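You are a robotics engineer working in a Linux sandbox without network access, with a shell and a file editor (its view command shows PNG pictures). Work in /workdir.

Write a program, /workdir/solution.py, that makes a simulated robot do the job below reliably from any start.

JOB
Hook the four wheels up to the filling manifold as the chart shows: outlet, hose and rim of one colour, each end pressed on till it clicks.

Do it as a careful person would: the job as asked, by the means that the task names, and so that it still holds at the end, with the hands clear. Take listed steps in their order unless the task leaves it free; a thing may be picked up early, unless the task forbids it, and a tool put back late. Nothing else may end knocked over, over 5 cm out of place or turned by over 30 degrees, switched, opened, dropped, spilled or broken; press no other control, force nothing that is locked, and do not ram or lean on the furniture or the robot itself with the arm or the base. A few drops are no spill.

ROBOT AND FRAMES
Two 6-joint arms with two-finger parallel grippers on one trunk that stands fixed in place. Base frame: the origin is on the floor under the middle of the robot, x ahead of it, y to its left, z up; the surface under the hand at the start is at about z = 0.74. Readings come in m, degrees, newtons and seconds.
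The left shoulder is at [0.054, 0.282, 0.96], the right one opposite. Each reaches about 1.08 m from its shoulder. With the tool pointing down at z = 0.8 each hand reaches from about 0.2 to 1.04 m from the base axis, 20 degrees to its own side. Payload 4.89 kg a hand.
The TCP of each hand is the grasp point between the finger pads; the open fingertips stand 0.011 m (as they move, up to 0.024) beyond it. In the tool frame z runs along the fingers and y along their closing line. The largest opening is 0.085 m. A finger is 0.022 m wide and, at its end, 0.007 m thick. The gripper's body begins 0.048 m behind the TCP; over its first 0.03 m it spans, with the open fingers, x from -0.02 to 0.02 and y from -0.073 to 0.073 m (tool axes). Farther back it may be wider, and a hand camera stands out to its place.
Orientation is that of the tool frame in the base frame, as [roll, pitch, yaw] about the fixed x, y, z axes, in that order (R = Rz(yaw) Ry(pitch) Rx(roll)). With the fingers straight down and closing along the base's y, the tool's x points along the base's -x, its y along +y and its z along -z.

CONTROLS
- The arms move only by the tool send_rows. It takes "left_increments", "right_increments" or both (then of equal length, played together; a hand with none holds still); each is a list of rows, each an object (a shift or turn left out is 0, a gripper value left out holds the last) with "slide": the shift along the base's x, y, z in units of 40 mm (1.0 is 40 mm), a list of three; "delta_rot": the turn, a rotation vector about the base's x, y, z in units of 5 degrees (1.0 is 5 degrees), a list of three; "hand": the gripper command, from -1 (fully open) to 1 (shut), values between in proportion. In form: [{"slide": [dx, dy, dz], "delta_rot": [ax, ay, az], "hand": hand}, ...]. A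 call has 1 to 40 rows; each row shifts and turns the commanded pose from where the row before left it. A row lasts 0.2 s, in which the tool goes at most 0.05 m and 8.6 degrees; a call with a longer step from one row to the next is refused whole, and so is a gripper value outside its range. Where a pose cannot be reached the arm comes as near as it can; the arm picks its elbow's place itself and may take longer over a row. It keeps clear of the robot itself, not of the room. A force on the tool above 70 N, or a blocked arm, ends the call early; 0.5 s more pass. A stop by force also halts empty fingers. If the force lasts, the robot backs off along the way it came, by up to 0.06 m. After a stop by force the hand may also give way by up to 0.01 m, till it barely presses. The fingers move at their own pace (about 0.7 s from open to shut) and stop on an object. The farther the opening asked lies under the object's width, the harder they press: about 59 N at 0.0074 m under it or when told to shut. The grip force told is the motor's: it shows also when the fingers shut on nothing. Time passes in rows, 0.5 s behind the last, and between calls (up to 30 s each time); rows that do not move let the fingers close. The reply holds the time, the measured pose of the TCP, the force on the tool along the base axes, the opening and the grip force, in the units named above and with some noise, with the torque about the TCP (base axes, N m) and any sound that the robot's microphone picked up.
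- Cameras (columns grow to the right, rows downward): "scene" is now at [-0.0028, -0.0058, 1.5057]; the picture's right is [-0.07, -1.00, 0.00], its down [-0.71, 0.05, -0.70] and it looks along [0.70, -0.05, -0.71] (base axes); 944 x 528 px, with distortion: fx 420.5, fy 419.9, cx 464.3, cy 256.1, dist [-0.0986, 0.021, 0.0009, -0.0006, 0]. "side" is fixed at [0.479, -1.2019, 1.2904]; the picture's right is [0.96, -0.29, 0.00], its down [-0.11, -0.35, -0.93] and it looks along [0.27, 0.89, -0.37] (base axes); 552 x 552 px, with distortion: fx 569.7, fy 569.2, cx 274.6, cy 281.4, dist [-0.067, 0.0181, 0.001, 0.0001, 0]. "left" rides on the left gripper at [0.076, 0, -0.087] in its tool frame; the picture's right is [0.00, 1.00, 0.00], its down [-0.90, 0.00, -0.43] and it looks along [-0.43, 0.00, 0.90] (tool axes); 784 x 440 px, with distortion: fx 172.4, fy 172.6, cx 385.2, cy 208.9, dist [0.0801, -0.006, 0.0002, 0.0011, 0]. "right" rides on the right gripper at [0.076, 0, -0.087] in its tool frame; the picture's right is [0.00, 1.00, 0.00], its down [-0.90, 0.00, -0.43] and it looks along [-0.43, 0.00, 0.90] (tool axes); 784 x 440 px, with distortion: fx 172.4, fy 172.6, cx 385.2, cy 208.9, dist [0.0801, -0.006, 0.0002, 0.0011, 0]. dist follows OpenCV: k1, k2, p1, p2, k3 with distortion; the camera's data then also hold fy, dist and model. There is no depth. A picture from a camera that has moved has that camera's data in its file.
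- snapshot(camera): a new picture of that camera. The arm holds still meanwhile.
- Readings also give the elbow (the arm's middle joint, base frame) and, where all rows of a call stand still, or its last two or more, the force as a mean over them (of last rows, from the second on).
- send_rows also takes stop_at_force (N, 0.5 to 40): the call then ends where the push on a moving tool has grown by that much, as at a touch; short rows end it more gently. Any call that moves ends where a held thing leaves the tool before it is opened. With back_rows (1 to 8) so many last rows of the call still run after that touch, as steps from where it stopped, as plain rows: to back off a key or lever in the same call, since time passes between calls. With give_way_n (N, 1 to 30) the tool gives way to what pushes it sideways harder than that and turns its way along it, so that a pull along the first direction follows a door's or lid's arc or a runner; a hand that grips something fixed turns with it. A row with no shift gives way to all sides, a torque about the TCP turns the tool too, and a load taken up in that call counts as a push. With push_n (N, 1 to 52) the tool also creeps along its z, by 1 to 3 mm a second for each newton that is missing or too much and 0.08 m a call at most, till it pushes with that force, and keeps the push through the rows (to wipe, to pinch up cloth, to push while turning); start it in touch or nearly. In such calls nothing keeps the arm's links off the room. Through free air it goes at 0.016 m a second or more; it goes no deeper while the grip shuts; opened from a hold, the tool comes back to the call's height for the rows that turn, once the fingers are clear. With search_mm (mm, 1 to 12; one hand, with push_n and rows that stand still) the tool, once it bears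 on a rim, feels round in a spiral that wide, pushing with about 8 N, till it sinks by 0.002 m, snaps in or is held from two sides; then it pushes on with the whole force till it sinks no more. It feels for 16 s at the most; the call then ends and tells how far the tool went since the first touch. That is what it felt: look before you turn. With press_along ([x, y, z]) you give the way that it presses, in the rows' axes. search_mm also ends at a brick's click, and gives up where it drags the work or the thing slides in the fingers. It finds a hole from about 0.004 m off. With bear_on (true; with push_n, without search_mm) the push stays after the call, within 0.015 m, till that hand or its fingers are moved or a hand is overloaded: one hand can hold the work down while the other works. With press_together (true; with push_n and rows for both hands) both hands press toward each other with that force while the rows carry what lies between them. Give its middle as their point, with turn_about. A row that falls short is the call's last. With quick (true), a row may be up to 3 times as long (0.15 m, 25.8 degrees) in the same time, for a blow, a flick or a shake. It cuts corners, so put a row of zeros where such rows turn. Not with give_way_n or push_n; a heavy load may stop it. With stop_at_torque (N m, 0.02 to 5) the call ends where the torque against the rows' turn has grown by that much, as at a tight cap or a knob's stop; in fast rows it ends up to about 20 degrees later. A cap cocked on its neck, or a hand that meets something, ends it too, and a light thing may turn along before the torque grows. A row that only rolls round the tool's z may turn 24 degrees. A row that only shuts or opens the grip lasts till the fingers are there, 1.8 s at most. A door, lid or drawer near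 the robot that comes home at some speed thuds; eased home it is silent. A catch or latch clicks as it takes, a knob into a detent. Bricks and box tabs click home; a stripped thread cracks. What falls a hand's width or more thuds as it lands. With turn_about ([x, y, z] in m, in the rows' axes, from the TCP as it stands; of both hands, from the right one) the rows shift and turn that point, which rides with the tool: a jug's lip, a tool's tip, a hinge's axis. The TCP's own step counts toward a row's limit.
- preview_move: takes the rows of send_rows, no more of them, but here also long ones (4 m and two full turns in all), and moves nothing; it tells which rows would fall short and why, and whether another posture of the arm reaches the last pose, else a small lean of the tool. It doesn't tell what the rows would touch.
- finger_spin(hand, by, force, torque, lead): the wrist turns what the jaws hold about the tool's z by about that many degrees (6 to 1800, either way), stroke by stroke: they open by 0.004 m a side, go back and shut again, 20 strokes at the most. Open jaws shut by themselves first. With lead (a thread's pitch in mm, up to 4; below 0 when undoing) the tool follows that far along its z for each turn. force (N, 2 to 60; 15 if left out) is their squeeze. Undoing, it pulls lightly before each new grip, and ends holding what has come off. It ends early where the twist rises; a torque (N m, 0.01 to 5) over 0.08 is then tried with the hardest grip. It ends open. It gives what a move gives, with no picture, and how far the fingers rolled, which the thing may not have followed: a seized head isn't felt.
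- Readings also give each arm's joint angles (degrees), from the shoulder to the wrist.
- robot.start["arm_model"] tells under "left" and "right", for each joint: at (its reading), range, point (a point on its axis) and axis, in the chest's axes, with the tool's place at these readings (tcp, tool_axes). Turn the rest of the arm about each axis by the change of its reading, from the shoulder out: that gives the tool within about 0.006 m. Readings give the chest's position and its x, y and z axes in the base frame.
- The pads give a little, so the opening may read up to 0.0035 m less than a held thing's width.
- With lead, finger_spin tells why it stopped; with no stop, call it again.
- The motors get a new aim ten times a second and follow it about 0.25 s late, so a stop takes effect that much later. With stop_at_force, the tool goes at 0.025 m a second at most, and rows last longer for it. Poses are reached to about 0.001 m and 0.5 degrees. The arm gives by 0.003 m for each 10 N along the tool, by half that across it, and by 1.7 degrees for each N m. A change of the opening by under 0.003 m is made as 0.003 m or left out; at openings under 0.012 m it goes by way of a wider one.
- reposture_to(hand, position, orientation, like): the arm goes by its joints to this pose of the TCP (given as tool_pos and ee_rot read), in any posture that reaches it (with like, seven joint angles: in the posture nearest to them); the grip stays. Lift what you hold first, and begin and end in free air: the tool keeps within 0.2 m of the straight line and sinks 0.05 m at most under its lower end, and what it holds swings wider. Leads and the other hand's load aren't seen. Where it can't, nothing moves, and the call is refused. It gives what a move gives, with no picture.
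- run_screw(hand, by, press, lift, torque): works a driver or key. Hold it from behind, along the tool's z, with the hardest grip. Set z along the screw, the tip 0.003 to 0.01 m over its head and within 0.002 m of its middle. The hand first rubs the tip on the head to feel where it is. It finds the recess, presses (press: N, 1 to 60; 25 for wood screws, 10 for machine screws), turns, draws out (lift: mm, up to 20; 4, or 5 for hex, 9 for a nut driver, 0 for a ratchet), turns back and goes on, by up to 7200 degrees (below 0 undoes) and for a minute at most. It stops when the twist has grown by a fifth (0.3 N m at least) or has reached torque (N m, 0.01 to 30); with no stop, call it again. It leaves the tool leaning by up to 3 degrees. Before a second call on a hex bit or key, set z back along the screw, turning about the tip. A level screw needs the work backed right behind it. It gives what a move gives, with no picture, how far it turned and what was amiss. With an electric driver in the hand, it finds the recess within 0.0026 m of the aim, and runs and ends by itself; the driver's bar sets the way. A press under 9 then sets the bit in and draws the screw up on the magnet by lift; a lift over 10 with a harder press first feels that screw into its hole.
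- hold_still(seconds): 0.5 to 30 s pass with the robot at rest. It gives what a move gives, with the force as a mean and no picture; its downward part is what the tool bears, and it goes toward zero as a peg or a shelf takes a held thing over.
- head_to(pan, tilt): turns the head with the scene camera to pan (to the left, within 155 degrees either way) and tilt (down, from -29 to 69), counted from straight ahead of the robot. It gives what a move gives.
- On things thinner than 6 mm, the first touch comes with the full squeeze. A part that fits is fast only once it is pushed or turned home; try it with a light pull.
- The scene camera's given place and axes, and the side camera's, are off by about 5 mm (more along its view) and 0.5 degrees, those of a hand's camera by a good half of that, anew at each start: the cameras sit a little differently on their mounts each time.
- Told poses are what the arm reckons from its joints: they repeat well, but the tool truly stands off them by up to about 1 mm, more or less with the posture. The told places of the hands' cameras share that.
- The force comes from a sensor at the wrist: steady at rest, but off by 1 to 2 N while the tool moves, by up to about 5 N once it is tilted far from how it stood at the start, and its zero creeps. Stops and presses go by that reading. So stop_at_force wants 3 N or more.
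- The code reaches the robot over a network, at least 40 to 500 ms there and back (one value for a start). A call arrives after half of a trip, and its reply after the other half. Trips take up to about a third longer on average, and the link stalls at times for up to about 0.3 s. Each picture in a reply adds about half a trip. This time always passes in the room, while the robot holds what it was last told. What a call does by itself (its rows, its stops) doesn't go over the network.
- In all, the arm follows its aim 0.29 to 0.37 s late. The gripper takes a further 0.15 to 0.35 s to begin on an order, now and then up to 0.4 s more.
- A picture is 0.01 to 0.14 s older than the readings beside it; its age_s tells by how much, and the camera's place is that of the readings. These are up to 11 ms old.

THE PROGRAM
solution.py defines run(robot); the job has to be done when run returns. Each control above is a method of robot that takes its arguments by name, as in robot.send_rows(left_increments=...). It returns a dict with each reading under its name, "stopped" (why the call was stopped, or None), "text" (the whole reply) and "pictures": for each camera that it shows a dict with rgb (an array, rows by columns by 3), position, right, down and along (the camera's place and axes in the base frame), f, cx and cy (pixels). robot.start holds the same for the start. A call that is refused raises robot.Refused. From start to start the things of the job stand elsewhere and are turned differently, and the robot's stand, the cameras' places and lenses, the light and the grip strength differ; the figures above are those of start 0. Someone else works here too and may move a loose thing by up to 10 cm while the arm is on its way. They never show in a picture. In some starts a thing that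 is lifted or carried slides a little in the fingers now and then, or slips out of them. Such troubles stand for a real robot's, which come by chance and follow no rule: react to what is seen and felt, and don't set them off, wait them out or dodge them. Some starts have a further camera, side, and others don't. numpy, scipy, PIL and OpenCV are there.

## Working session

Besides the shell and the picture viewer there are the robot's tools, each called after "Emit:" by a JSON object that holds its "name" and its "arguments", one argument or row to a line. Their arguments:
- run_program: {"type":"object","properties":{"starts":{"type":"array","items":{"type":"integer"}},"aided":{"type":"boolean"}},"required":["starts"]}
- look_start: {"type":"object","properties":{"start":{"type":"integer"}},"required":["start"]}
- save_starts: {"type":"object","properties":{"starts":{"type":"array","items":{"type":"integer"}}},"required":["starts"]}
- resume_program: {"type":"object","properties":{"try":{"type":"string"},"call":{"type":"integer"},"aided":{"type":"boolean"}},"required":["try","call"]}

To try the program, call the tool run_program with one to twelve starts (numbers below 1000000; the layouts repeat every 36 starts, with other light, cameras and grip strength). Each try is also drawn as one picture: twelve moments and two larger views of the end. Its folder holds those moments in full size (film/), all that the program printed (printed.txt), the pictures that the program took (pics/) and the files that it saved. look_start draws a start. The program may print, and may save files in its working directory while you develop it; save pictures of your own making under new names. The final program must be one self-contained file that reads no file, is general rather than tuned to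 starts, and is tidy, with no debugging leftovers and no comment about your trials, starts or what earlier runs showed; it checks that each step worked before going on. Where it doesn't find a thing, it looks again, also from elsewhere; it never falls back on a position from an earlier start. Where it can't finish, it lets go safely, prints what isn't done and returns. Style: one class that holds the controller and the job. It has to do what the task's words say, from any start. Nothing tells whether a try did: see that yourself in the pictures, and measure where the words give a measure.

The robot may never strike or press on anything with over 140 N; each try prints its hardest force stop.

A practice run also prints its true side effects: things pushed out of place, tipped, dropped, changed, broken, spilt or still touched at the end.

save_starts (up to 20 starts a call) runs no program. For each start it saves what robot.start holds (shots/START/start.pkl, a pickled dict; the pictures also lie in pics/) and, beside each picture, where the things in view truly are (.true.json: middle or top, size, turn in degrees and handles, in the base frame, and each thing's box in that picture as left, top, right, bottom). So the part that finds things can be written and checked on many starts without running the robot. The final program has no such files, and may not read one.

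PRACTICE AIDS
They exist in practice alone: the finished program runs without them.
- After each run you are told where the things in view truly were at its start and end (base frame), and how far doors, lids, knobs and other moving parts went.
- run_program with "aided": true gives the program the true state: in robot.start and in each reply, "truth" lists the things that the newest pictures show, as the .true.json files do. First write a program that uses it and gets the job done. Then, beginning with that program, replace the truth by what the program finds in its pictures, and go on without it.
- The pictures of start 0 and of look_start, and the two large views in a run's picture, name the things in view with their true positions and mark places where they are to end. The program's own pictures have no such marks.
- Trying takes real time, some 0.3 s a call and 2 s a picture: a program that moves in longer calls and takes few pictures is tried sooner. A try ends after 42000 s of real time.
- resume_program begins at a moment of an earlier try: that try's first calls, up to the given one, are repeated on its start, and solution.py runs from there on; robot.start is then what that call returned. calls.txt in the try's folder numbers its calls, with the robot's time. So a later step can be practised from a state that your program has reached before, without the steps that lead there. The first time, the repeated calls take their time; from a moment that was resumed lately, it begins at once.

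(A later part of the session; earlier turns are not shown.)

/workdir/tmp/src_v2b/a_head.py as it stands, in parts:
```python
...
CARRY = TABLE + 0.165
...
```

```bash
cd /workdir; cat > tmp/lg.sh <<'EOF'
#!/bin/sh
for r in "$@"; do echo "== $r"; grep -v '^   #' runs/$r/log.txt | grep -v '^    end\|^ >\|^    plan\|^CLOSE [[]\|^TAKE [[]\|^CARRY True\|^LINED.*-> [[]\|^    centre\|^PRESS True *$\|^DONE' | cut -c1-210; done
EOF
chmod +x tmp/lg.sh; tmp/lg.sh 018_start0 018_start5 018_start3 018_start6 018_start15
```

```text
== 018_start0
SURVEY True on  {}
STEP 1 left yellow plug cost 5.9 | grasp c0.6 slant 55 open 0.036 az -93 at [0.76 0.4  0.75] | seat az -110 c0.0 | hang True land [ 0.67 -0.16]
CARRY False
FAILED
SURVEY True on  {('yellow', 'plug'): 1}
STEP 2 right blue plug cost 5.9 | grasp c4.0 slant 45 open 0.036 az -90 at [ 0.72 -0.08  0.75] | seat az -70 c0.0 | hang False land [ 0.73 -0.24]
TAKE None 0.0359
FAILED
SURVEY True on  {('yellow', 'plug'): 1, ('blue', 'plug'): 1}
STEP 3 right blue chuck cost 6.0 | grasp c0.1 slant 45 open 0.036 az 90 at [ 0.73 -0.43  0.75] | seat az 90 c0.0 | hang True land [ 0.71 -0.01]
SURVEY True on bc {('yellow', 'plug'): 1, ('blue', 'plug'): 1, ('blue', 'chuck'): 0}
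STEP 4 left blue plug cost 0.2 | grasp c0.1 slant 45 open 0.036 az 0 at [0.75 0.02 0.76] | seat az -10 c0.0 | hang False land [ 0.91 -0.1 ]
SURVEY True on bc bp {('yellow', 'plug'): 1, ('blue', 'plug'): 1, ('blue', 'chuck'): 0}
STEP 5 left yellow plug cost 6.0 | grasp c0.6 slant 55 open 0.036 az -99 at [0.76 0.4  0.75] | seat az -110 c0.0 | hang True land [ 0.67 -0.16]
SURVEY True on bc bp yp {('yellow', 'plug'): 1, ('blue', 'plug'): 1, ('blue', 'chuck'): 0}
STEP 6 left yellow chuck cost 0.6 | grasp c0.0 slant 45 open 0.036 az 61 at [ 0.68 -0.18  0.76] | seat az -90 c0.0 | hang False land [0.8  0.03]
SURVEY True on bc bp yc yp {('yellow', 'plug'): 1, ('blue', 'plug'): 1, ('blue', 'chuck'): 0, ('yellow', 'chuck'): 0}
STEP 7 right green chuck cost 0.4 | grasp c0.1 slant 45 open 0.036 az 92 at [ 0.71 -0.33  0.75] | seat az 110 c0.0 | hang False land [0.7  0.07]
SURVEY True on bc bp gc yc yp {('yellow', 'plug'): 1, ('blue', 'plug'): 1, ('blue', 'chuck'): 0, ('yellow', 'chuck'): 0, ('green', 'chuck'): 0}
STEP 8 right green hose cost 8.3 | grasp c0.4 slant 90 open 0.036 az -29 at [ 0.79 -0.09  0.84] beyond 0.26 | hang False to [ 0.78 -0.13  0.84] az -72
LAID
INCOMPLETE 6 ['blue plug']
SURVEY True on bc bp gc yc yp {('yellow', 'plug'): 1, ('blue', 'plug'): 1, ('blue', 'chuck'): 0, ('yellow', 'chuck'): 0, ('green', 'chuck'): 0, ('green', 'hose'): 1}
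STEP 9 right green plug cost 4.2 | grasp c3.4 slant 55 open 0.027 az 75 at [ 0.76 -0.08  0.75] | seat az -10 c0.0 | hang False land [ 0.82 -0.27]
CARRY False
FAILED
SURVEY True on bc bp gc yc yp {('yellow', 'plug'): 1, ('blue', 'plug'): 1, ('blue', 'chuck'): 0, ('yellow', 'chuck'): 0, ('green', 'chuck'): 0, ('green', 'hose'): 1, ('green', 'plug'): 1}
STEP 10 right green plug cost 1.6 | grasp c0.2 slant 45 open 0.036 az 9 at [ 0.76 -0.06  0.77] | seat az 10 c0.0 | hang False land [ 0.82 -0.27]
SURVEY True on bc bp gc gp yc yp {('yellow', 'plug'): 1, ('blue', 'plug'): 1, ('blue', 'chuck'): 0, ('yellow', 'chuck'): 0, ('green', 'chuck'): 0, ('green', 'hose'): 1, ('green', 'plug'): 1}
STEP 11 left red chuck cost 3.9 | grasp c0.1 slant 45 open 0.036 az 92 at [ 0.67 -0.09  0.75] | seat az -100 c0.0 | hang True land [ 0.7 -0.1]
SURVEY True on bc bp gc gp rc yc yp {('yellow', 'plug'): 1, ('blue', 'plug'): 1, ('blue', 'chuck'): 0, ('yellow', 'chuck'): 0, ('green', 'chuck'): 0, ('green', 'hose'): 1, ('green', 'plug'): 1, ('red', 'chuck')
STEP 12 left red plug cost 1.3 | grasp c0.1 slant 45 open 0.036 az 56 at [ 0.65 -0.08  0.75] | seat az 0 c0.0 | hang False land [0.81 0.27]
INCOMPLETE 6 ['blue plug', 'blue chuck']
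INCOMPLETE 12 ['blue plug', 'blue chuck']
SURVEY True on gc gp rc rp yc yp {('yellow', 'plug'): 1, ('blue', 'plug'): 1, ('blue', 'chuck'): 0, ('yellow', 'chuck'): 0, ('green', 'chuck'): 0, ('green', 'hose'): 1, ('green', 'plug'): 1, ('red', 'chuck'): 0
STEP 13 right blue hose cost 5.2 | grasp c0.3 slant 90 open 0.036 az 127 at [ 0.89 -0.05  0.95] beyond 0.06 | hang True to [ 0.7  -0.43  0.77] az 91
CARRY False
RETRACED
LAID
INCOMPLETE 6 ['blue plug', 'blue chuck']
SURVEY True on bc bp gc gp rc rp yc yp {('yellow', 'plug'): 1, ('blue', 'plug'): 1, ('blue', 'chuck'): 0, ('yellow', 'chuck'): 0, ('green', 'chuck'): 0, ('green', 'hose'): 1, ('green', 'plug'): 1, ('red', 'chuc
real 2064.345998764038 cpu 112.823838895
== 018_start5
SURVEY True on  {}
STEP 1 left yellow plug cost 4.7 | grasp c0.1 slant 45 open 0.036 az -87 at [0.76 0.5  0.75] | seat az -110 c0.0 | hang True land [ 0.76 -0.08]
INCOMPLETE 6 ['blue chuck']
SURVEY True on yp {('yellow', 'plug'): 0}
STEP 2 left yellow chuck cost 0.7 | grasp c0.0 slant 45 open 0.036 az 66 at [ 0.76 -0.11  0.76] | seat az -80 c0.0 | hang False land [0.85 0.13]
SURVEY True on yc yp {('yellow', 'plug'): 0, ('yellow', 'chuck'): 0}
STEP 3 right blue plug cost 7.4 | grasp c0.5 slant 45 open 0.036 az -71 at [0.77 0.01 0.75] | seat az 100 c0.0 | hang True land [0.74 0.27]
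SURVEY True on bp yc yp {('yellow', 'plug'): 0, ('yellow', 'chuck'): 0, ('blue', 'plug'): 0}
STEP 4 right blue chuck cost 1.4 | grasp c0.1 slant 45 open 0.036 az 18 at [0.66 0.22 0.76] | seat az 60 c0.0 | hang False land [0.85 0.08]
SURVEY True on bc bp yc yp {('yellow', 'plug'): 0, ('yellow', 'chuck'): 0, ('blue', 'plug'): 0, ('blue', 'chuck'): 0}
STEP 5 right green chuck cost 1.6 | grasp c1.1 slant 45 open 0.036 az 90 at [ 0.72 -0.24  0.75] | seat az 100 c0.0 | hang False land [0.73 0.16]
SURVEY True on bc bp gc yc yp {('yellow', 'plug'): 0, ('yellow', 'chuck'): 0, ('blue', 'plug'): 0, ('blue', 'chuck'): 0, ('green', 'chuck'): 0}
STEP 6 left green plug cost 1.4 | grasp c0.6 slant 55 open 0.036 az -64 at [0.74 0.19 0.75] | seat az -10 c0.0 | hang False land [ 0.87 -0.16]
INCOMPLETE 6 ['yellow chuck']
SURVEY True on bc bp gc gp yc yp {('yellow', 'plug'): 0, ('yellow', 'chuck'): 0, ('blue', 'plug'): 0, ('blue', 'chuck'): 0, ('green', 'chuck'): 0, ('green', 'plug'): 0}
STEP 7 left red plug cost 5.9 | grasp c0.1 slant 45 open 0.036 az -95 at [0.72 0.46 0.75] | seat az -90 c0.0 | hang True land [ 0.73 -0.19]
INCOMPLETE 6 ['blue plug']
INCOMPLETE 12 ['blue plug']
SURVEY True on bc gc gp rp yc yp {('yellow', 'plug'): 0, ('yellow', 'chuck'): 0, ('blue', 'plug'): 0, ('blue', 'chuck'): 0, ('green', 'chuck'): 0, ('green', 'plug'): 0, ('red', 'plug'): 0}
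STEP 8 left red chuck cost 1.2 | grasp c1.1 slant 45 open 0.036 az 40 at [ 0.69 -0.15  0.75] | seat az -100 c0.0 | hang False land [0.85 0.18]
SURVEY True on bc bp gc gp rc rp yc yp {('yellow', 'plug'): 0, ('yellow', 'chuck'): 0, ('blue', 'plug'): 0, ('blue', 'chuck'): 0, ('green', 'chuck'): 0, ('green', 'plug'): 0, ('red', 'plug'): 0, ('red', 'chuck'
real 1760.6868431568146 cpu 75.632292585
== 018_start3
SURVEY True on  {}
STEP 1 left green hose cost 9.0 | grasp c0.7 slant 90 open 0.036 az 89 at [ 0.71 -0.19  0.74] beyond 0.06 | hang True to [0.72 0.03 0.78] az 90
LAID
SURVEY True on  {('green', 'hose'): 1}
STEP 2 left blue plug cost 3.1 | grasp c1.9 slant 65 open 0.027 az -83 at [ 0.76 -0.    0.75] | seat az -90 c0.3 | hang False land [ 0.76 -0.13]
SURVEY True on bp {('green', 'hose'): 1, ('blue', 'plug'): 0}
STEP 3 right blue chuck cost 1.1 | grasp c0.0 slant 45 open 0.036 az 60 at [ 0.78 -0.14  0.76] | seat az 70 c0.0 | hang False land [0.85 0.08]
CLOSE None None ([0.778, -0.138, 0.762], 30)
FAILED
SURVEY True on bp {('green', 'hose'): 1, ('blue', 'plug'): 0, ('blue', 'chuck'): 1}
STEP 4 right blue chuck cost 1.6 | grasp c0.0 slant 45 open 0.036 az 60 at [ 0.78 -0.14  0.76] | seat az 60 c0.0 | hang False land [0.85 0.08]
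CLOSE None None ([0.778, -0.138, 0.762], 30)
FAILED
SURVEY True on bp {('green', 'hose'): 1, ('blue', 'plug'): 0, ('blue', 'chuck'): 2}
STEP 5 right blue hose cost 2.0 | grasp c0.2 slant 90 open 0.036 az 60 at [ 0.79 -0.11  0.81] beyond 0.06 | hang False to [ 0.75 -0.1   0.79] az 60
LAID
SURVEY True on bp {('green', 'hose'): 1, ('blue', 'plug'): 0, ('blue', 'chuck'): 2, ('blue', 'hose'): 1}
STEP 6 right blue chuck cost 1.6 | grasp c0.0 slant 45 open 0.036 az 57 at [ 0.72 -0.14  0.76] | seat az 70 c0.0 | hang False land [0.85 0.08]
SURVEY True on bc bp {('green', 'hose'): 1, ('blue', 'plug'): 0, ('blue', 'chuck'): 2, ('blue', 'hose'): 1}
STEP 7 left yellow plug cost 3.2 | grasp c0.1 slant 45 open 0.036 az -99 at [0.81 0.52 0.75] | seat az -110 c0.0 | hang True land [ 0.74 -0.07]
SURVEY True on bc bp yp {('green', 'hose'): 1, ('blue', 'plug'): 0, ('blue', 'chuck'): 2, ('blue', 'hose'): 1, ('yellow', 'plug'): 0}
STEP 8 left yellow chuck cost 0.7 | grasp c0.0 slant 45 open 0.036 az 58 at [ 0.75 -0.1   0.76] | seat az -80 c0.0 | hang False land [0.85 0.13]
SURVEY True on bc bp yc yp {('green', 'hose'): 1, ('blue', 'plug'): 0, ('blue', 'chuck'): 2, ('blue', 'hose'): 1, ('yellow', 'plug'): 0, ('yellow', 'chuck'): 0}
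STEP 9 right green chuck cost 1.7 | grasp c1.4 slant 45 open 0.036 az 102 at [ 0.73 -0.01  0.75] | seat az 100 c0.0 | hang False land [0.76 0.19]
SURVEY True on bc bp gc yc yp {('green', 'hose'): 1, ('blue', 'plug'): 0, ('blue', 'chuck'): 2, ('blue', 'hose'): 1, ('yellow', 'plug'): 0, ('yellow', 'chuck'): 0, ('green', 'chuck'): 0}
STEP 10 left green plug cost 3.3 | grasp c2.4 slant 65 open 0.036 az -69 at [0.77 0.18 0.75] | seat az -10 c0.0 | hang False land [ 0.87 -0.18]
SURVEY True on bc bp gc gp yc yp {('green', 'hose'): 1, ('blue', 'plug'): 0, ('blue', 'chuck'): 2, ('blue', 'hose'): 1, ('yellow', 'plug'): 0, ('yellow', 'chuck'): 0, ('green', 'chuck'): 0, ('green', 'plug'): 0
STEP 11 left red chuck cost 3.6 | grasp c0.1 slant 45 open 0.036 az 90 at [ 0.69 -0.05  0.75] | seat az -100 c0.0 | hang True land [0.75 0.01]
SURVEY True on bc bp gc gp rc yc yp {('green', 'hose'): 1, ('blue', 'plug'): 0, ('blue', 'chuck'): 2, ('blue', 'hose'): 1, ('yellow', 'plug'): 0, ('yellow', 'chuck'): 0, ('green', 'chuck'): 0, ('green', 'plug')
STEP 12 left red plug cost 1.2 | grasp c0.1 slant 45 open 0.036 az 57 at [0.7  0.02 0.75] | seat az 0 c0.0 | hang False land [0.87 0.38]
INCOMPLETE 6 ['blue chuck']
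SURVEY True on bc bp gc gp rc rp yc yp {('green', 'hose'): 1, ('blue', 'plug'): 0, ('blue', 'chuck'): 2, ('blue', 'hose'): 1, ('yellow', 'plug'): 0, ('yellow', 'chuck'): 0, ('green', 'chuck'): 0, ('green', 'plu
real 1828.2863426208496 cpu 77.533674508
== 018_start6
INCOMPLETE 6 ['red chuck']
INCOMPLETE 12 ['red chuck']
SURVEY True on  {}
STEP 1 left red hose cost 7.2 | grasp c1.3 slant 65 open 0.036 az -157 at [0.97 0.02 0.81] beyond 0.06 | hang False to [ 0.67 -0.29  0.77] az 90
LAID
SURVEY True on  {('red', 'hose'): 1}
STEP 2 right blue plug cost 4.5 | grasp c2.2 slant 55 open 0.036 az -86 at [ 0.72 -0.11  0.75] | seat az -70 c0.0 | hang False land [ 0.72 -0.28]
TAKE None 0.0356
FAILED
SURVEY True on  {('red', 'hose'): 1, ('blue', 'plug'): 1}
STEP 3 right blue chuck cost 5.9 | grasp c0.6 slant 55 open 0.036 az 96 at [ 0.75 -0.45  0.75] | seat az 90 c0.0 | hang True land [ 0.71 -0.06]
SURVEY True on bc {('red', 'hose'): 1, ('blue', 'plug'): 1, ('blue', 'chuck'): 0}
STEP 4 right blue plug cost 0.4 | grasp c0.3 slant 45 open 0.036 az -5 at [0.75 0.02 0.77] | seat az -60 c0.0 | hang False land [ 0.9  -0.15]
SURVEY True on bc bp {('red', 'hose'): 1, ('blue', 'plug'): 1, ('blue', 'chuck'): 0}
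STEP 5 left yellow plug cost 7.0 | grasp c1.0 slant 65 open 0.036 az -93 at [0.74 0.33 0.75] | seat az -100 c0.0 | hang True land [ 0.67 -0.21]
CARRY False
FAILED
SURVEY True on bc bp {('red', 'hose'): 1, ('blue', 'plug'): 1, ('blue', 'chuck'): 0, ('yellow', 'plug'): 1}
STEP 6 left yellow plug cost 7.7 | grasp c1.2 slant 65 open 0.036 az -96 at [0.75 0.33 0.75] | seat az -90 c0.0 | hang True land [ 0.67 -0.21]
SURVEY True on bc bp yp {('red', 'hose'): 1, ('blue', 'plug'): 1, ('blue', 'chuck'): 0, ('yellow', 'plug'): 1}
STEP 7 left yellow chuck cost 3.3 | grasp c2.8 slant 55 open 0.036 az 8 at [ 0.68 -0.22  0.76] | seat az -90 c0.0 | hang False land [ 0.8  -0.02]
SURVEY True on bc bp yc yp {('red', 'hose'): 1, ('blue', 'plug'): 1, ('blue', 'chuck'): 0, ('yellow', 'plug'): 1, ('yellow', 'chuck'): 0}
STEP 8 left red plug cost 0.9 | grasp c0.1 slant 45 open 0.036 az -100 at [0.7  0.1  0.75] | seat az -110 c0.0 | hang False land [ 0.67 -0.3 ]
SURVEY True on bc bp rp yc yp {('red', 'hose'): 1, ('blue', 'plug'): 1, ('blue', 'chuck'): 0, ('yellow', 'plug'): 1, ('yellow', 'chuck'): 0, ('red', 'plug'): 0}
STEP 9 left red chuck cost 3.7 | grasp c2.5 slant 55 open 0.027 az 72 at [ 0.69 -0.32  0.75] | seat az -90 c0.0 | hang False land [0.8  0.03]
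SURVEY True on bc bp rc rp yc yp {('red', 'hose'): 1, ('blue', 'plug'): 1, ('blue', 'chuck'): 0, ('yellow', 'plug'): 1, ('yellow', 'chuck'): 0, ('red', 'plug'): 0, ('red', 'chuck'): 0}
STEP 10 right green chuck cost 1.4 | grasp c0.6 slant 45 open 0.036 az 83 at [ 0.63 -0.41  0.75] | seat az 110 c0.0 | hang False land [ 0.67 -0.02]
SURVEY True on bc bp gc rc rp yc yp {('red', 'hose'): 1, ('blue', 'plug'): 1, ('blue', 'chuck'): 0, ('yellow', 'plug'): 1, ('yellow', 'chuck'): 0, ('red', 'plug'): 0, ('red', 'chuck'): 0, ('green', 'chuck'): 0}
STEP 11 left green plug cost 1.6 | grasp c0.6 slant 55 open 0.036 az -69 at [0.7  0.03 0.75] | seat az -10 c0.0 | hang False land [ 0.79 -0.32]
SURVEY True on bc bp gc gp rc rp yc yp {('red', 'hose'): 1, ('blue', 'plug'): 1, ('blue', 'chuck'): 0, ('yellow', 'plug'): 1, ('yellow', 'chuck'): 0, ('red', 'plug'): 0, ('red', 'chuck'): 0, ('green', 'chuck'):
real 1850.1043937206268 cpu 87.52589743
== 018_start15
SURVEY True on  {}
STEP 1 right blue plug cost 4.4 | grasp c0.1 slant 45 open 0.036 az 147 at [ 1.06 -0.5   0.75] | seat az 110 c0.0 | hang True land [0.69 0.17]
SURVEY True on bp {('blue', 'plug'): 0}
STEP 2 right blue chuck cost 0.5 | grasp c0.0 slant 45 open 0.036 az -53 at [0.67 0.19 0.76] | seat az 90 c0.0 | hang False land [ 0.8  -0.02]
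SURVEY True on bc bp {('blue', 'plug'): 0, ('blue', 'chuck'): 0}
STEP 3 left yellow plug cost 7.5 | grasp c0.2 slant 45 open 0.036 az -86 at [0.71 0.39 0.75] | seat az -100 c0.0 | hang True land [ 0.69 -0.17]
SURVEY True on bc bp yp {('blue', 'plug'): 0, ('blue', 'chuck'): 0, ('yellow', 'plug'): 0}
STEP 4 left yellow chuck cost 1.2 | grasp c0.6 slant 55 open 0.036 az 30 at [ 0.72 -0.2   0.75] | seat az -90 c0.0 | hang False land [0.8  0.03]
SURVEY True on bc bp yc yp {('blue', 'plug'): 0, ('blue', 'chuck'): 0, ('yellow', 'plug'): 0, ('yellow', 'chuck'): 0}
STEP 5 right green chuck cost 3.3 | grasp c1.6 slant 55 open 0.036 az 102 at [ 0.81 -0.43  0.75] | seat az 110 c0.0 | hang False land [ 0.71 -0.05]
SURVEY True on bc bp gc yc yp {('blue', 'plug'): 0, ('blue', 'chuck'): 0, ('yellow', 'plug'): 0, ('yellow', 'chuck'): 0, ('green', 'chuck'): 0}
STEP 6 left green plug cost 2.2 | grasp c1.1 slant 45 open 0.027 az -104 at [0.7  0.02 0.75] | seat az 0 c0.0 | hang False land [ 0.82 -0.27]
SURVEY True on bc bp gc gp yc yp {('blue', 'plug'): 0, ('blue', 'chuck'): 0, ('yellow', 'plug'): 0, ('yellow', 'chuck'): 0, ('green', 'chuck'): 0, ('green', 'plug'): 0}
STEP 7 left red chuck cost 4.2 | grasp c0.6 slant 45 open 0.036 az 91 at [ 0.67 -0.1   0.75] | seat az -100 c0.0 | hang True land [ 0.67 -0.07]
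SURVEY True on bc bp gc gp rc yc yp {('blue', 'plug'): 0, ('blue', 'chuck'): 0, ('yellow', 'plug'): 0, ('yellow', 'chuck'): 0, ('green', 'chuck'): 0, ('green', 'plug'): 0, ('red', 'chuck'): 0}
STEP 8 left red plug cost 1.2 | grasp c0.1 slant 45 open 0.036 az 55 at [ 0.65 -0.07  0.75] | seat az 0 c0.0 | hang False land [0.82 0.28]
SURVEY True on bc bp gc gp rc rp yc yp {('blue', 'plug'): 0, ('blue', 'chuck'): 0, ('yellow', 'plug'): 0, ('yellow', 'chuck'): 0, ('green', 'chuck'): 0, ('green', 'plug'): 0, ('red', 'chuck'): 0, ('red', 'plug'
real 1546.1910536289215 cpu 61.393556844
```

```bash
cd /workdir; tmp/lg.sh 018_start17 018_start31 018_start12
```

```text
== 018_start17
SURVEY True on  {}
STEP 1 left blue plug cost 1.6 | grasp c1.1 slant 45 open 0.036 az -89 at [0.72 0.06 0.75] | seat az -110 c0.0 | hang False land [ 0.72 -0.19]
CLOSE None None ([0.719, 0.068, 0.749], 90)
FAILED
SURVEY True on  {('blue', 'plug'): 1}
STEP 2 left yellow plug cost 4.5 | grasp c0.1 slant 45 open 0.036 az -95 at [0.76 0.48 0.75] | seat az -120 c0.0 | hang True land [ 0.69 -0.12]
SURVEY True on yp {('blue', 'plug'): 1, ('yellow', 'plug'): 0}
STEP 3 left yellow hose cost 2.2 | grasp c0.2 slant 90 open 0.036 az 56 at [ 0.68 -0.11  0.8 ] beyond 0.06 | hang False to [ 0.72 -0.11  0.79] az 66
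LAID
SURVEY True on yp {('blue', 'plug'): 1, ('yellow', 'plug'): 0, ('yellow', 'hose'): 1}
STEP 4 left yellow chuck cost 10.2 | grasp c9.6 slant 55 open 0.027 az 76 at [ 0.7  -0.15  0.75] | seat az -90 c0.0 | hang False land [0.8  0.08]
TAKE None 0.0264
FAILED
SURVEY True on yp {('blue', 'plug'): 1, ('yellow', 'plug'): 0, ('yellow', 'hose'): 1, ('yellow', 'chuck'): 1}
STEP 5 left yellow hose cost 4.2 | grasp c0.2 slant 90 open 0.036 az 67 at [ 0.72 -0.07  0.77] beyond 0.10 | hang False to [ 0.75 -0.08  0.82] az 72
LAID
SURVEY True on yp {('blue', 'plug'): 1, ('yellow', 'plug'): 0, ('yellow', 'hose'): 2, ('yellow', 'chuck'): 1}
STEP 6 left yellow chuck cost 1.7 | grasp c0.6 slant 45 open 0.036 az 24 at [ 0.74 -0.14  0.77] | seat az -90 c0.0 | hang False land [0.8  0.08]
CLOSE None None ([0.742, -0.143, 0.762], 5)
FAILED
SURVEY True on yp {('blue', 'plug'): 1, ('yellow', 'plug'): 0, ('yellow', 'hose'): 2, ('yellow', 'chuck'): 2}
STEP 7 left yellow chuck cost 1.2 | grasp c0.4 slant 45 open 0.036 az 24 at [ 0.74 -0.14  0.77] | seat az -90 c0.0 | hang False land [0.8  0.08]
CLOSE None None ([0.742, -0.143, 0.762], 5)
FAILED
INCOMPLETE 6 ['yellow chuck']
INCOMPLETE 12 ['yellow chuck']
SURVEY True on yp {('blue', 'plug'): 1, ('yellow', 'plug'): 0, ('yellow', 'hose'): 2, ('yellow', 'chuck'): 3}
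STEP 8 right yellow hose cost 3.4 | grasp c0.4 slant 90 open 0.036 az 77 at [ 0.74 -0.13  0.81] beyond 0.06 | hang False to [ 0.7  -0.1   0.79] az 60
LAID
SURVEY True on yp {('blue', 'plug'): 1, ('yellow', 'plug'): 0, ('yellow', 'hose'): 3, ('yellow', 'chuck'): 3}
STEP 9 right yellow hose cost 3.4 | grasp c0.2 slant 90 open 0.036 az 52 at [ 0.7  -0.11  0.79] beyond 0.06 | hang False to [ 0.74 -0.12  0.79] az 72
LAID
SURVEY True on yp {('blue', 'plug'): 1, ('yellow', 'plug'): 0, ('yellow', 'hose'): 4, ('yellow', 'chuck'): 3}
STEP 10 left yellow chuck cost 1.3 | grasp c0.1 slant 45 open 0.036 az 64 at [ 0.72 -0.17  0.76] | seat az -60 c0.0 | hang False land [0.8  0.08]
SURVEY True on yc yp {('blue', 'plug'): 1, ('yellow', 'plug'): 0, ('yellow', 'hose'): 4, ('yellow', 'chuck'): 3}
STEP 11 left blue hose cost 3.0 | grasp c0.7 slant 90 open 0.036 az -87 at [0.72 0.02 0.74] beyond 0.06 | hang False to [0.72 0.18 0.78] az -90
LAID
SURVEY True on yc yp {('blue', 'plug'): 1, ('yellow', 'plug'): 0, ('yellow', 'hose'): 4, ('yellow', 'chuck'): 3, ('blue', 'hose'): 1}
STEP 12 right blue chuck cost 3.2 | grasp c0.1 slant 45 open 0.036 az 96 at [ 0.72 -0.13  0.75] | seat az 90 c0.0 | hang False land [0.73 0.11]
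SURVEY True on bc yc yp {('blue', 'plug'): 1, ('yellow', 'plug'): 0, ('yellow', 'hose'): 4, ('yellow', 'chuck'): 3, ('blue', 'hose'): 1, ('blue', 'chuck'): 0}
STEP 13 right blue plug cost 1.5 | grasp c1.2 slant 45 open 0.036 az -25 at [0.76 0.12 0.77] | seat az 0 c0.0 | hang False land [ 0.9  -0.03]
CLOSE None None ([0.745, 0.105, 0.751], 75)
FAILED
INCOMPLETE 6 ['red chuck', 'yellow plug', 'yellow chuck', 'green chuck']
SURVEY False on bc {('blue', 'plug'): 2, ('yellow', 'plug'): 0, ('yellow', 'hose'): 4, ('yellow', 'chuck'): 3, ('blue', 'hose'): 1, ('blue', 'chuck'): 0}
SURVEY True on bc yc yp {('blue', 'plug'): 2, ('yellow', 'plug'): 0, ('yellow', 'hose'): 4, ('yellow', 'chuck'): 3, ('blue', 'hose'): 1, ('blue', 'chuck'): 0, 'survey': 1}
STEP 15 left blue hose cost 3.0 | grasp c0.4 slant 90 open 0.036 az -60 at [0.75 0.05 0.78] beyond 0.06 | hang False to [ 0.73 -0.16  0.79] az 36
LAID
SURVEY True on bc yc yp {('blue', 'plug'): 2, ('yellow', 'plug'): 0, ('yellow', 'hose'): 4, ('yellow', 'chuck'): 3, ('blue', 'hose'): 2, ('blue', 'chuck'): 0, 'survey': 1}
real 1544.2597107887268 cpu 109.943689211
== 018_start31
SURVEY True on  {}
STEP 1 right yellow plug cost 4.7 | grasp c0.1 slant 45 open 0.036 az -85 at [0.71 0.36 0.75] | seat az 100 c0.0 | hang True land [0.71 0.18]
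INCOMPLETE 6 ['yellow chuck']
SURVEY True on yp {('yellow', 'plug'): 0}
STEP 2 left yellow chuck cost 0.5 | grasp c0.0 slant 45 open 0.036 az -49 at [0.68 0.2  0.76] | seat az -90 c0.0 | hang False land [ 0.8  -0.02]
SURVEY True on yc yp {('yellow', 'plug'): 0, ('yellow', 'chuck'): 0}
STEP 3 right blue chuck cost 11.7 | grasp c2.0 slant 65 open 0.027 az 95 at [ 0.75 -0.42  0.75] | seat az 40 c0.0 | hang True land [ 0.73 -0.01]
SURVEY True on bc yc yp {('yellow', 'plug'): 0, ('yellow', 'chuck'): 0, ('blue', 'chuck'): 0}
STEP 4 right blue hose cost 2.7 | grasp c0.3 slant 90 open 0.036 az -27 at [0.87 0.03 0.83] beyond 0.06 | hang False to [ 0.73 -0.22  0.79] az 24
LAID
SURVEY True on bc yc yp {('yellow', 'plug'): 0, ('yellow', 'chuck'): 0, ('blue', 'chuck'): 0, ('blue', 'hose'): 1}
STEP 5 right blue plug cost 0.7 | grasp c0.6 slant 55 open 0.036 az 39 at [ 0.7  -0.23  0.76] | seat az 0 c0.0 | hang False land [ 0.91 -0.14]
SURVEY True on bc bp yc yp {('yellow', 'plug'): 0, ('yellow', 'chuck'): 0, ('blue', 'chuck'): 0, ('blue', 'hose'): 1, ('blue', 'plug'): 0}
STEP 6 right green chuck cost 0.7 | grasp c0.1 slant 45 open 0.036 az 80 at [ 0.63 -0.35  0.75] | seat az 110 c0.0 | hang False land [0.69 0.03]
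INCOMPLETE 6 ['green plug', 'green chuck']
INCOMPLETE 12 ['green plug']
SURVEY True on bc bp gc yc yp {('yellow', 'plug'): 0, ('yellow', 'chuck'): 0, ('blue', 'chuck'): 0, ('blue', 'hose'): 1, ('blue', 'plug'): 0, ('green', 'chuck'): 0}
STEP 7 right green hose cost 6.3 | grasp c1.8 slant 65 open 0.036 az -47 at [ 0.72 -0.01  0.76] beyond 0.10 | hang False to [ 0.71 -0.06  0.78] az -66
LAID
INCOMPLETE 6 ['green chuck']
SURVEY True on bc bp gc yc yp {('yellow', 'plug'): 0, ('yellow', 'chuck'): 0, ('blue', 'chuck'): 0, ('blue', 'hose'): 1, ('blue', 'plug'): 0, ('green', 'chuck'): 0, ('green', 'hose'): 1}
STEP 8 left green plug cost 3.1 | grasp c1.2 slant 65 open 0.036 az -53 at [0.68 0.01 0.75] | seat az -10 c1.0 | hang False land [ 0.83 -0.33]
SURVEY True on bc bp gc gp yc yp {('yellow', 'plug'): 0, ('yellow', 'chuck'): 0, ('blue', 'chuck'): 0, ('blue', 'hose'): 1, ('blue', 'plug'): 0, ('green', 'chuck'): 0, ('green', 'hose'): 1, ('green', 'plug'): 0
STEP 9 left red plug cost 2.7 | grasp c0.1 slant 45 open 0.036 az -69 at [0.72 0.15 0.75] | seat az -90 c0.0 | hang False land [ 0.73 -0.19]
INCOMPLETE 6 ['blue chuck']
SURVEY True on bc bp gc gp rp yc yp {('yellow', 'plug'): 0, ('yellow', 'chuck'): 0, ('blue', 'chuck'): 0, ('blue', 'hose'): 1, ('blue', 'plug'): 0, ('green', 'chuck'): 0, ('green', 'hose'): 1, ('green', 'plug')
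STEP 10 right red chuck cost 4.1 | grasp c2.7 slant 45 open 0.036 az 20 at [ 0.74 -0.2   0.76] | seat az 0 c0.0 | hang False land [0.8  0.03]
TAKE None 0.0552
FAILED
SURVEY True on bc bp gc gp rp yc yp {('yellow', 'plug'): 0, ('yellow', 'chuck'): 0, ('blue', 'chuck'): 0, ('blue', 'hose'): 1, ('blue', 'plug'): 0, ('green', 'chuck'): 0, ('green', 'hose'): 1, ('green', 'plug')
STEP 11 right red hose cost 6.2 | grasp c1.5 slant 65 open 0.036 az 44 at [ 0.86 -0.14  0.82] beyond 0.14 | hang False to [0.72 0.27 0.77] az -72
LAID
SURVEY True on bc bp gc gp rp yc yp {('yellow', 'plug'): 0, ('yellow', 'chuck'): 0, ('blue', 'chuck'): 0, ('blue', 'hose'): 1, ('blue', 'plug'): 0, ('green', 'chuck'): 0, ('green', 'hose'): 1, ('green', 'plug')
STEP 12 left red chuck cost 1.2 | grasp c1.1 slant 45 open 0.036 az -56 at [0.65 0.39 0.75] | seat az -100 c0.0 | hang False land [0.8  0.03]
SURVEY True on bc bp gc gp rc rp yc yp {('yellow', 'plug'): 0, ('yellow', 'chuck'): 0, ('blue', 'chuck'): 0, ('blue', 'hose'): 1, ('blue', 'plug'): 0, ('green', 'chuck'): 0, ('green', 'hose'): 1, ('green', 'plu
real 1990.4366648197174 cpu 89.778008326
== 018_start12
SURVEY True on  {}
STEP 1 right red hose cost 6.3 | grasp c0.1 slant 90 open 0.036 az -55 at [ 0.68 -0.25  0.76] beyond 0.06 | hang True to [0.67 0.24 0.77] az -90
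LAID
SURVEY True on  {('red', 'hose'): 1}
STEP 2 left yellow plug cost 6.1 | grasp c0.1 slant 45 open 0.036 az -87 at [0.71 0.44 0.75] | seat az -110 c0.0 | hang True land [ 0.71 -0.18]
SURVEY True on yp {('red', 'hose'): 1, ('yellow', 'plug'): 0}
STEP 3 left yellow chuck cost 1.9 | grasp c1.3 slant 55 open 0.036 az 23 at [ 0.7  -0.19  0.75] | seat az -90 c0.0 | hang False land [0.8  0.03]
SURVEY True on yc yp {('red', 'hose'): 1, ('yellow', 'plug'): 0, ('yellow', 'chuck'): 0}
STEP 4 right blue hose cost 7.6 | grasp c0.7 slant 90 open 0.036 az 100 at [ 0.72 -0.18  0.74] beyond 0.16 | hang True to [ 0.7  -0.31  0.78] az 90
LAID
SURVEY True on yc yp {('red', 'hose'): 1, ('yellow', 'plug'): 0, ('yellow', 'chuck'): 0, ('blue', 'hose'): 1}
STEP 5 right blue plug cost 5.0 | grasp c0.1 slant 45 open 0.036 az -63 at [ 0.71 -0.11  0.75] | seat az 120 c0.0 | hang True land [0.65 0.14]
SURVEY True on bp yc yp {('red', 'hose'): 1, ('yellow', 'plug'): 0, ('yellow', 'chuck'): 0, ('blue', 'hose'): 1, ('blue', 'plug'): 0}
STEP 6 right blue chuck cost 7.5 | grasp c6.9 slant 45 open 0.036 az -85 at [0.66 0.15 0.75] | seat az 90 c0.0 | hang False land [ 0.8  -0.02]
SURVEY True on bc bp yc yp {('red', 'hose'): 1, ('yellow', 'plug'): 0, ('yellow', 'chuck'): 0, ('blue', 'hose'): 1, ('blue', 'plug'): 0, ('blue', 'chuck'): 0}
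STEP 7 right green chuck cost 1.8 | grasp c1.6 slant 45 open 0.036 az 69 at [ 0.65 -0.28  0.75] | seat az 110 c0.0 | hang False land [0.69 0.1 ]
INCOMPLETE 6 ['red chuck']
SURVEY True on bc bp gc yc yp {('red', 'hose'): 1, ('yellow', 'plug'): 0, ('yellow', 'chuck'): 0, ('blue', 'hose'): 1, ('blue', 'plug'): 0, ('blue', 'chuck'): 0, ('green', 'chuck'): 0}
STEP 8 right green plug cost 2.9 | grasp c2.0 slant 65 open 0.036 az 109 at [ 0.81 -0.29  0.82] | seat az -10 c0.0 | hang False land [ 0.8  -0.27]
CLOSE None None ([0.707, 0.102, 0.749], 90)
FAILED
SURVEY True on bc bp gc yc yp {('red', 'hose'): 1, ('yellow', 'plug'): 0, ('yellow', 'chuck'): 0, ('blue', 'hose'): 1, ('blue', 'plug'): 0, ('blue', 'chuck'): 0, ('green', 'chuck'): 0, ('green', 'plug'): 1}
STEP 9 right green plug cost 2.7 | grasp c1.6 slant 65 open 0.027 az -71 at [0.71 0.1  0.75] | seat az -10 c0.0 | hang False land [ 0.8  -0.27]
INCOMPLETE 6 ['blue chuck']
SURVEY True on bc bp gc gp yc yp {('red', 'hose'): 1, ('yellow', 'plug'): 0, ('yellow', 'chuck'): 0, ('blue', 'hose'): 1, ('blue', 'plug'): 0, ('blue', 'chuck'): 0, ('green', 'chuck'): 0, ('green', 'plug'): 1}
STEP 10 right red hose cost 8.8 | grasp c1.3 slant 65 open 0.036 az -159 at [ 0.91 -0.22  0.83] beyond 0.06 | hang True to [ 0.7  -0.06  0.77] az -90
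LAID
INCOMPLETE 6 ['red chuck']
INCOMPLETE 12 ['red chuck']
SURVEY True on bc bp gc gp yc yp {('red', 'hose'): 2, ('yellow', 'plug'): 0, ('yellow', 'chuck'): 0, ('blue', 'hose'): 1, ('blue', 'plug'): 0, ('blue', 'chuck'): 0, ('green', 'chuck'): 0, ('green', 'plug'): 1}
STEP 11 left red plug cost 10.8 | grasp c7.4 slant 55 open 0.027 az 75 at [ 0.71 -0.14  0.75] | seat az -110 c0.0 | hang False land [ 0.72 -0.  ]
CLOSE None None ([0.712, -0.141, 0.749], 90)
FAILED
INCOMPLETE 6 ['red chuck']
INCOMPLETE 12 ['red chuck']
SURVEY True on bc bp gc gp yc yp {('red', 'hose'): 2, ('yellow', 'plug'): 0, ('yellow', 'chuck'): 0, ('blue', 'hose'): 1, ('blue', 'plug'): 0, ('blue', 'chuck'): 0, ('green', 'chuck'): 0, ('green', 'plug'): 1, 
STEP 12 left red plug cost 10.6 | grasp c6.6 slant 55 open 0.027 az 75 at [ 0.71 -0.14  0.75] | seat az -90 c0.0 | hang False land [ 0.72 -0.  ]
CLOSE None None ([0.712, -0.141, 0.749], 90)
FAILED
INCOMPLETE 6 ['red chuck']
INCOMPLETE 12 ['red chuck']
SURVEY True on bc bp gc gp yc yp {('red', 'hose'): 2, ('yellow', 'plug'): 0, ('yellow', 'chuck'): 0, ('blue', 'hose'): 1, ('blue', 'plug'): 0, ('blue', 'chuck'): 0, ('green', 'chuck'): 0, ('green', 'plug'): 1, 
STEP 13 right red hose cost 5.8 | grasp c2.0 slant 90 open 0.036 az -83 at [ 0.65 -0.11  0.81] beyond 0.06 | hang False to [ 0.7  -0.43  0.77] az 90
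TAKE None 0.036
LAID
INCOMPLETE 6 ['red chuck']
INCOMPLETE 12 ['red chuck']
SURVEY True on bc bp gc gp yc yp {('red', 'hose'): 3, ('yellow', 'plug'): 0, ('yellow', 'chuck'): 0, ('blue', 'hose'): 1, ('blue', 'plug'): 0, ('blue', 'chuck'): 0, ('green', 'chuck'): 0, ('green', 'plug'): 1, 
STEP 14 left red plug cost 16.9 | grasp c12.9 slant 55 open 0.027 az 74 at [ 0.71 -0.14  0.75] | seat az -110 c0.0 | hang False land [ 0.72 -0.  ]
CLOSE None None ([0.712, -0.141, 0.749], 90)
FAILED
INCOMPLETE 6 ['red chuck']
INCOMPLETE 12 ['red chuck']
SURVEY True on bc bp gc gp yc yp {('red', 'hose'): 3, ('yellow', 'plug'): 0, ('yellow', 'chuck'): 0, ('blue', 'hose'): 1, ('blue', 'plug'): 0, ('blue', 'chuck'): 0, ('green', 'chuck'): 0, ('green', 'plug'): 1, 
STEP 15 left red hose cost 7.2 | grasp c2.1 slant 90 open 0.027 az -120 at [ 0.65 -0.09  0.81] beyond 0.06 | hang False to [0.69 0.42 0.77] az -90
LAID
SURVEY True on bc bp gc gp yc yp {('red', 'hose'): 4, ('yellow', 'plug'): 0, ('yellow', 'chuck'): 0, ('blue', 'hose'): 1, ('blue', 'plug'): 0, ('blue', 'chuck'): 0, ('green', 'chuck'): 0, ('green', 'plug'): 1, 
real 2304.869589328766 cpu 127.965822908
```

```bash
cd /workdir; for r in 17 31 12; do echo == $r; grep -n -i "force on the tool\|above 70\|blocked\|too much\|N$" runs/018_start$r/log.txt | cut -c1-200 | head; done; grep -h '^   #' runs/018_start*/log.txt | sed 's/.* w [0-9.]* //' | sed 's/[0-9.]\+/N/g' | sort | uniq -c | sort -rn | head -30
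```

```text
== 17
30: > put_on
35:   #14 l t29 8  [0.7694, -0.0099, 0.804] F [6.0, -0.3, -2.5] w 0.0851 stopped in row 4 (left hand): the force on the tool passed i ['stops so far: 1, the hardest at 83 N']
72: > put_on
98: > press_on
102:   #45 l t144 10 {'stop_at_force': 8} [0.8079, 0.0897, 0.8466] F [1.6, 0.5, -3.8] w 0.0181 stopped in row 9 (left hand): the force on the tool changed  ['stops so far: 1, the hardest at 83 N']
192: > put_on
206:   #101 l t300 7 {'stop_at_force': 7} [0.6993, -0.1451, 0.7719] F [0.2, 0.7, 2.4] w 0.0268 stopped in row 7 (left hand): the force on the tool changed  ['stops so far: 1, the hardest at 83 N']
283: > put_on
320: > put_on
459: > put_on
== 31
32: > put_on
55: > press_on
59:   #26 r t93 10 {'stop_at_force': 8} [0.8029, -0.0411, 0.8455] F [-1.9, 0.8, -2.0] w 0.018 stopped in row 8 (right hand): the force on the tool changed 
115: > put_on
143: > press_on
147:   #79 l t226 8 {'stop_at_force': 8} [0.9162, 0.0625, 0.8485] F [2.4, -0.4, 1.9] w 0.018 stopped in row 8 (left hand): the force on the tool changed  
192: > put_on
220: > press_on
224:   #124 r t364 7 {'stop_at_force': 8} [0.8984, -0.1495, 0.8416] F [-0.7, 1.1, 1.3] w 0.018 stopped in row 7 (right hand): the force on the tool changed 
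308: > put_on
== 12
78: > put_on
104: > press_on
108:   #52 l t188 10 {'stop_at_force': 8} [0.8059, 0.0402, 0.8479] F [-0.9, -1.5, -1.3] w 0.018 stopped in row 7 (left hand): the force on the tool changed  
153: > put_on
177: > press_on
181:   #94 l t306 7 {'stop_at_force': 8} [0.9311, 0.1086, 0.8451] F [-0.9, -0.9, -2.2] w 0.018 stopped in row 7 (left hand): the force on the tool changed  
241:   #125 r t398 3 {'stop_at_force': 4} [0.6989, -0.3067, 0.7912] F [0.6, 0.1, 3.1] w 0.006 stopped in row 2 (right hand): the force on the tool changed 
273: > put_on
299: > press_on
303:   #158 r t496 10 {'stop_at_force': 8} [0.8039, -0.0435, 0.8455] F [0.2, -1.1, -3.2] w 0.018 stopped in row 7 (right hand): the force on the tool changed 
   2367  
    530    #N snap left
    491    #N snap right
    468  ['stops so far: N, the hardest at N N']
     53  ['heard: snap']
     29 stopped in row N (left hand): the force on the tool changed  
     28 stopped in row N (right hand): the force on the tool changed 
     13 stopped in row N (left hand): the force on the tool changed  ['stops so far: N, the hardest at N N']
      8 stopped in row N (right hand): the force on the tool changed ['stops so far: N, the hardest at N N']
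      6 stopped in row N (right hand): the force on the tool passed  ['stops so far: N, the hardest at N N']
      4 stopped in row N (left hand): the force on the tool passed i ['stops so far: N, the hardest at N N']
      4 stopped in row N (left hand): it sank and bears again, or is ['the left tool went since the first touch: [-N, -N, -N]']
      4  ['the left tool went since the first touch: [-N, N, -N]']
      4  ['heard: snap', 'stops so far: N, the hardest at N N']
      3 stopped in row N (left hand): the force on the tool passed  ['stops so far: N, the hardest at N N']
      3  ['the right tool went since the first touch: [-N, N, -N]']
      2 stopped in row N (right hand): it sank and bears again, or i ['the right tool went since the first touch: [-N, -N, -N]']
      2 stopped in row N (left hand): the held thing left the tool;  
      2 stopped in row N (left hand): it sank and bears again, or is ['the left tool went since the first touch: [-N, N, -N]']
      1 stopped in row N (right hand): the held thing left the tool ['heard: thud']
      1 stopped in row N (right hand): it sank and bears again, or i ['the right tool went since the first touch: [N, -N, -N]']
      1 stopped in row N (right hand): it sank and bears again, or i ['the right tool went since the first touch: [-N, N, -N]']
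      1 stopped in row N (left hand): the force on the tool changed 
      1 stopped in row N (left hand): it sank and bears again, or is ['the left tool went since the first touch: [N, N, -N]']
      1 stopped in row N (left hand): it sank and bears again, or is ['the left tool went since the first touch: [N, -N, -N]']
      1  ['the right tool went since the first touch: [-N, -N, -N]']
      1  ['the left tool went since the first touch: [-N, N, -N]', 'stops so far: N, the hardest at N N']
      1  ['the left tool went since the first touch: [-N, -N, -N]']
      1  ['heard: thud', 'stops so far: N, the hardest at N N']
```

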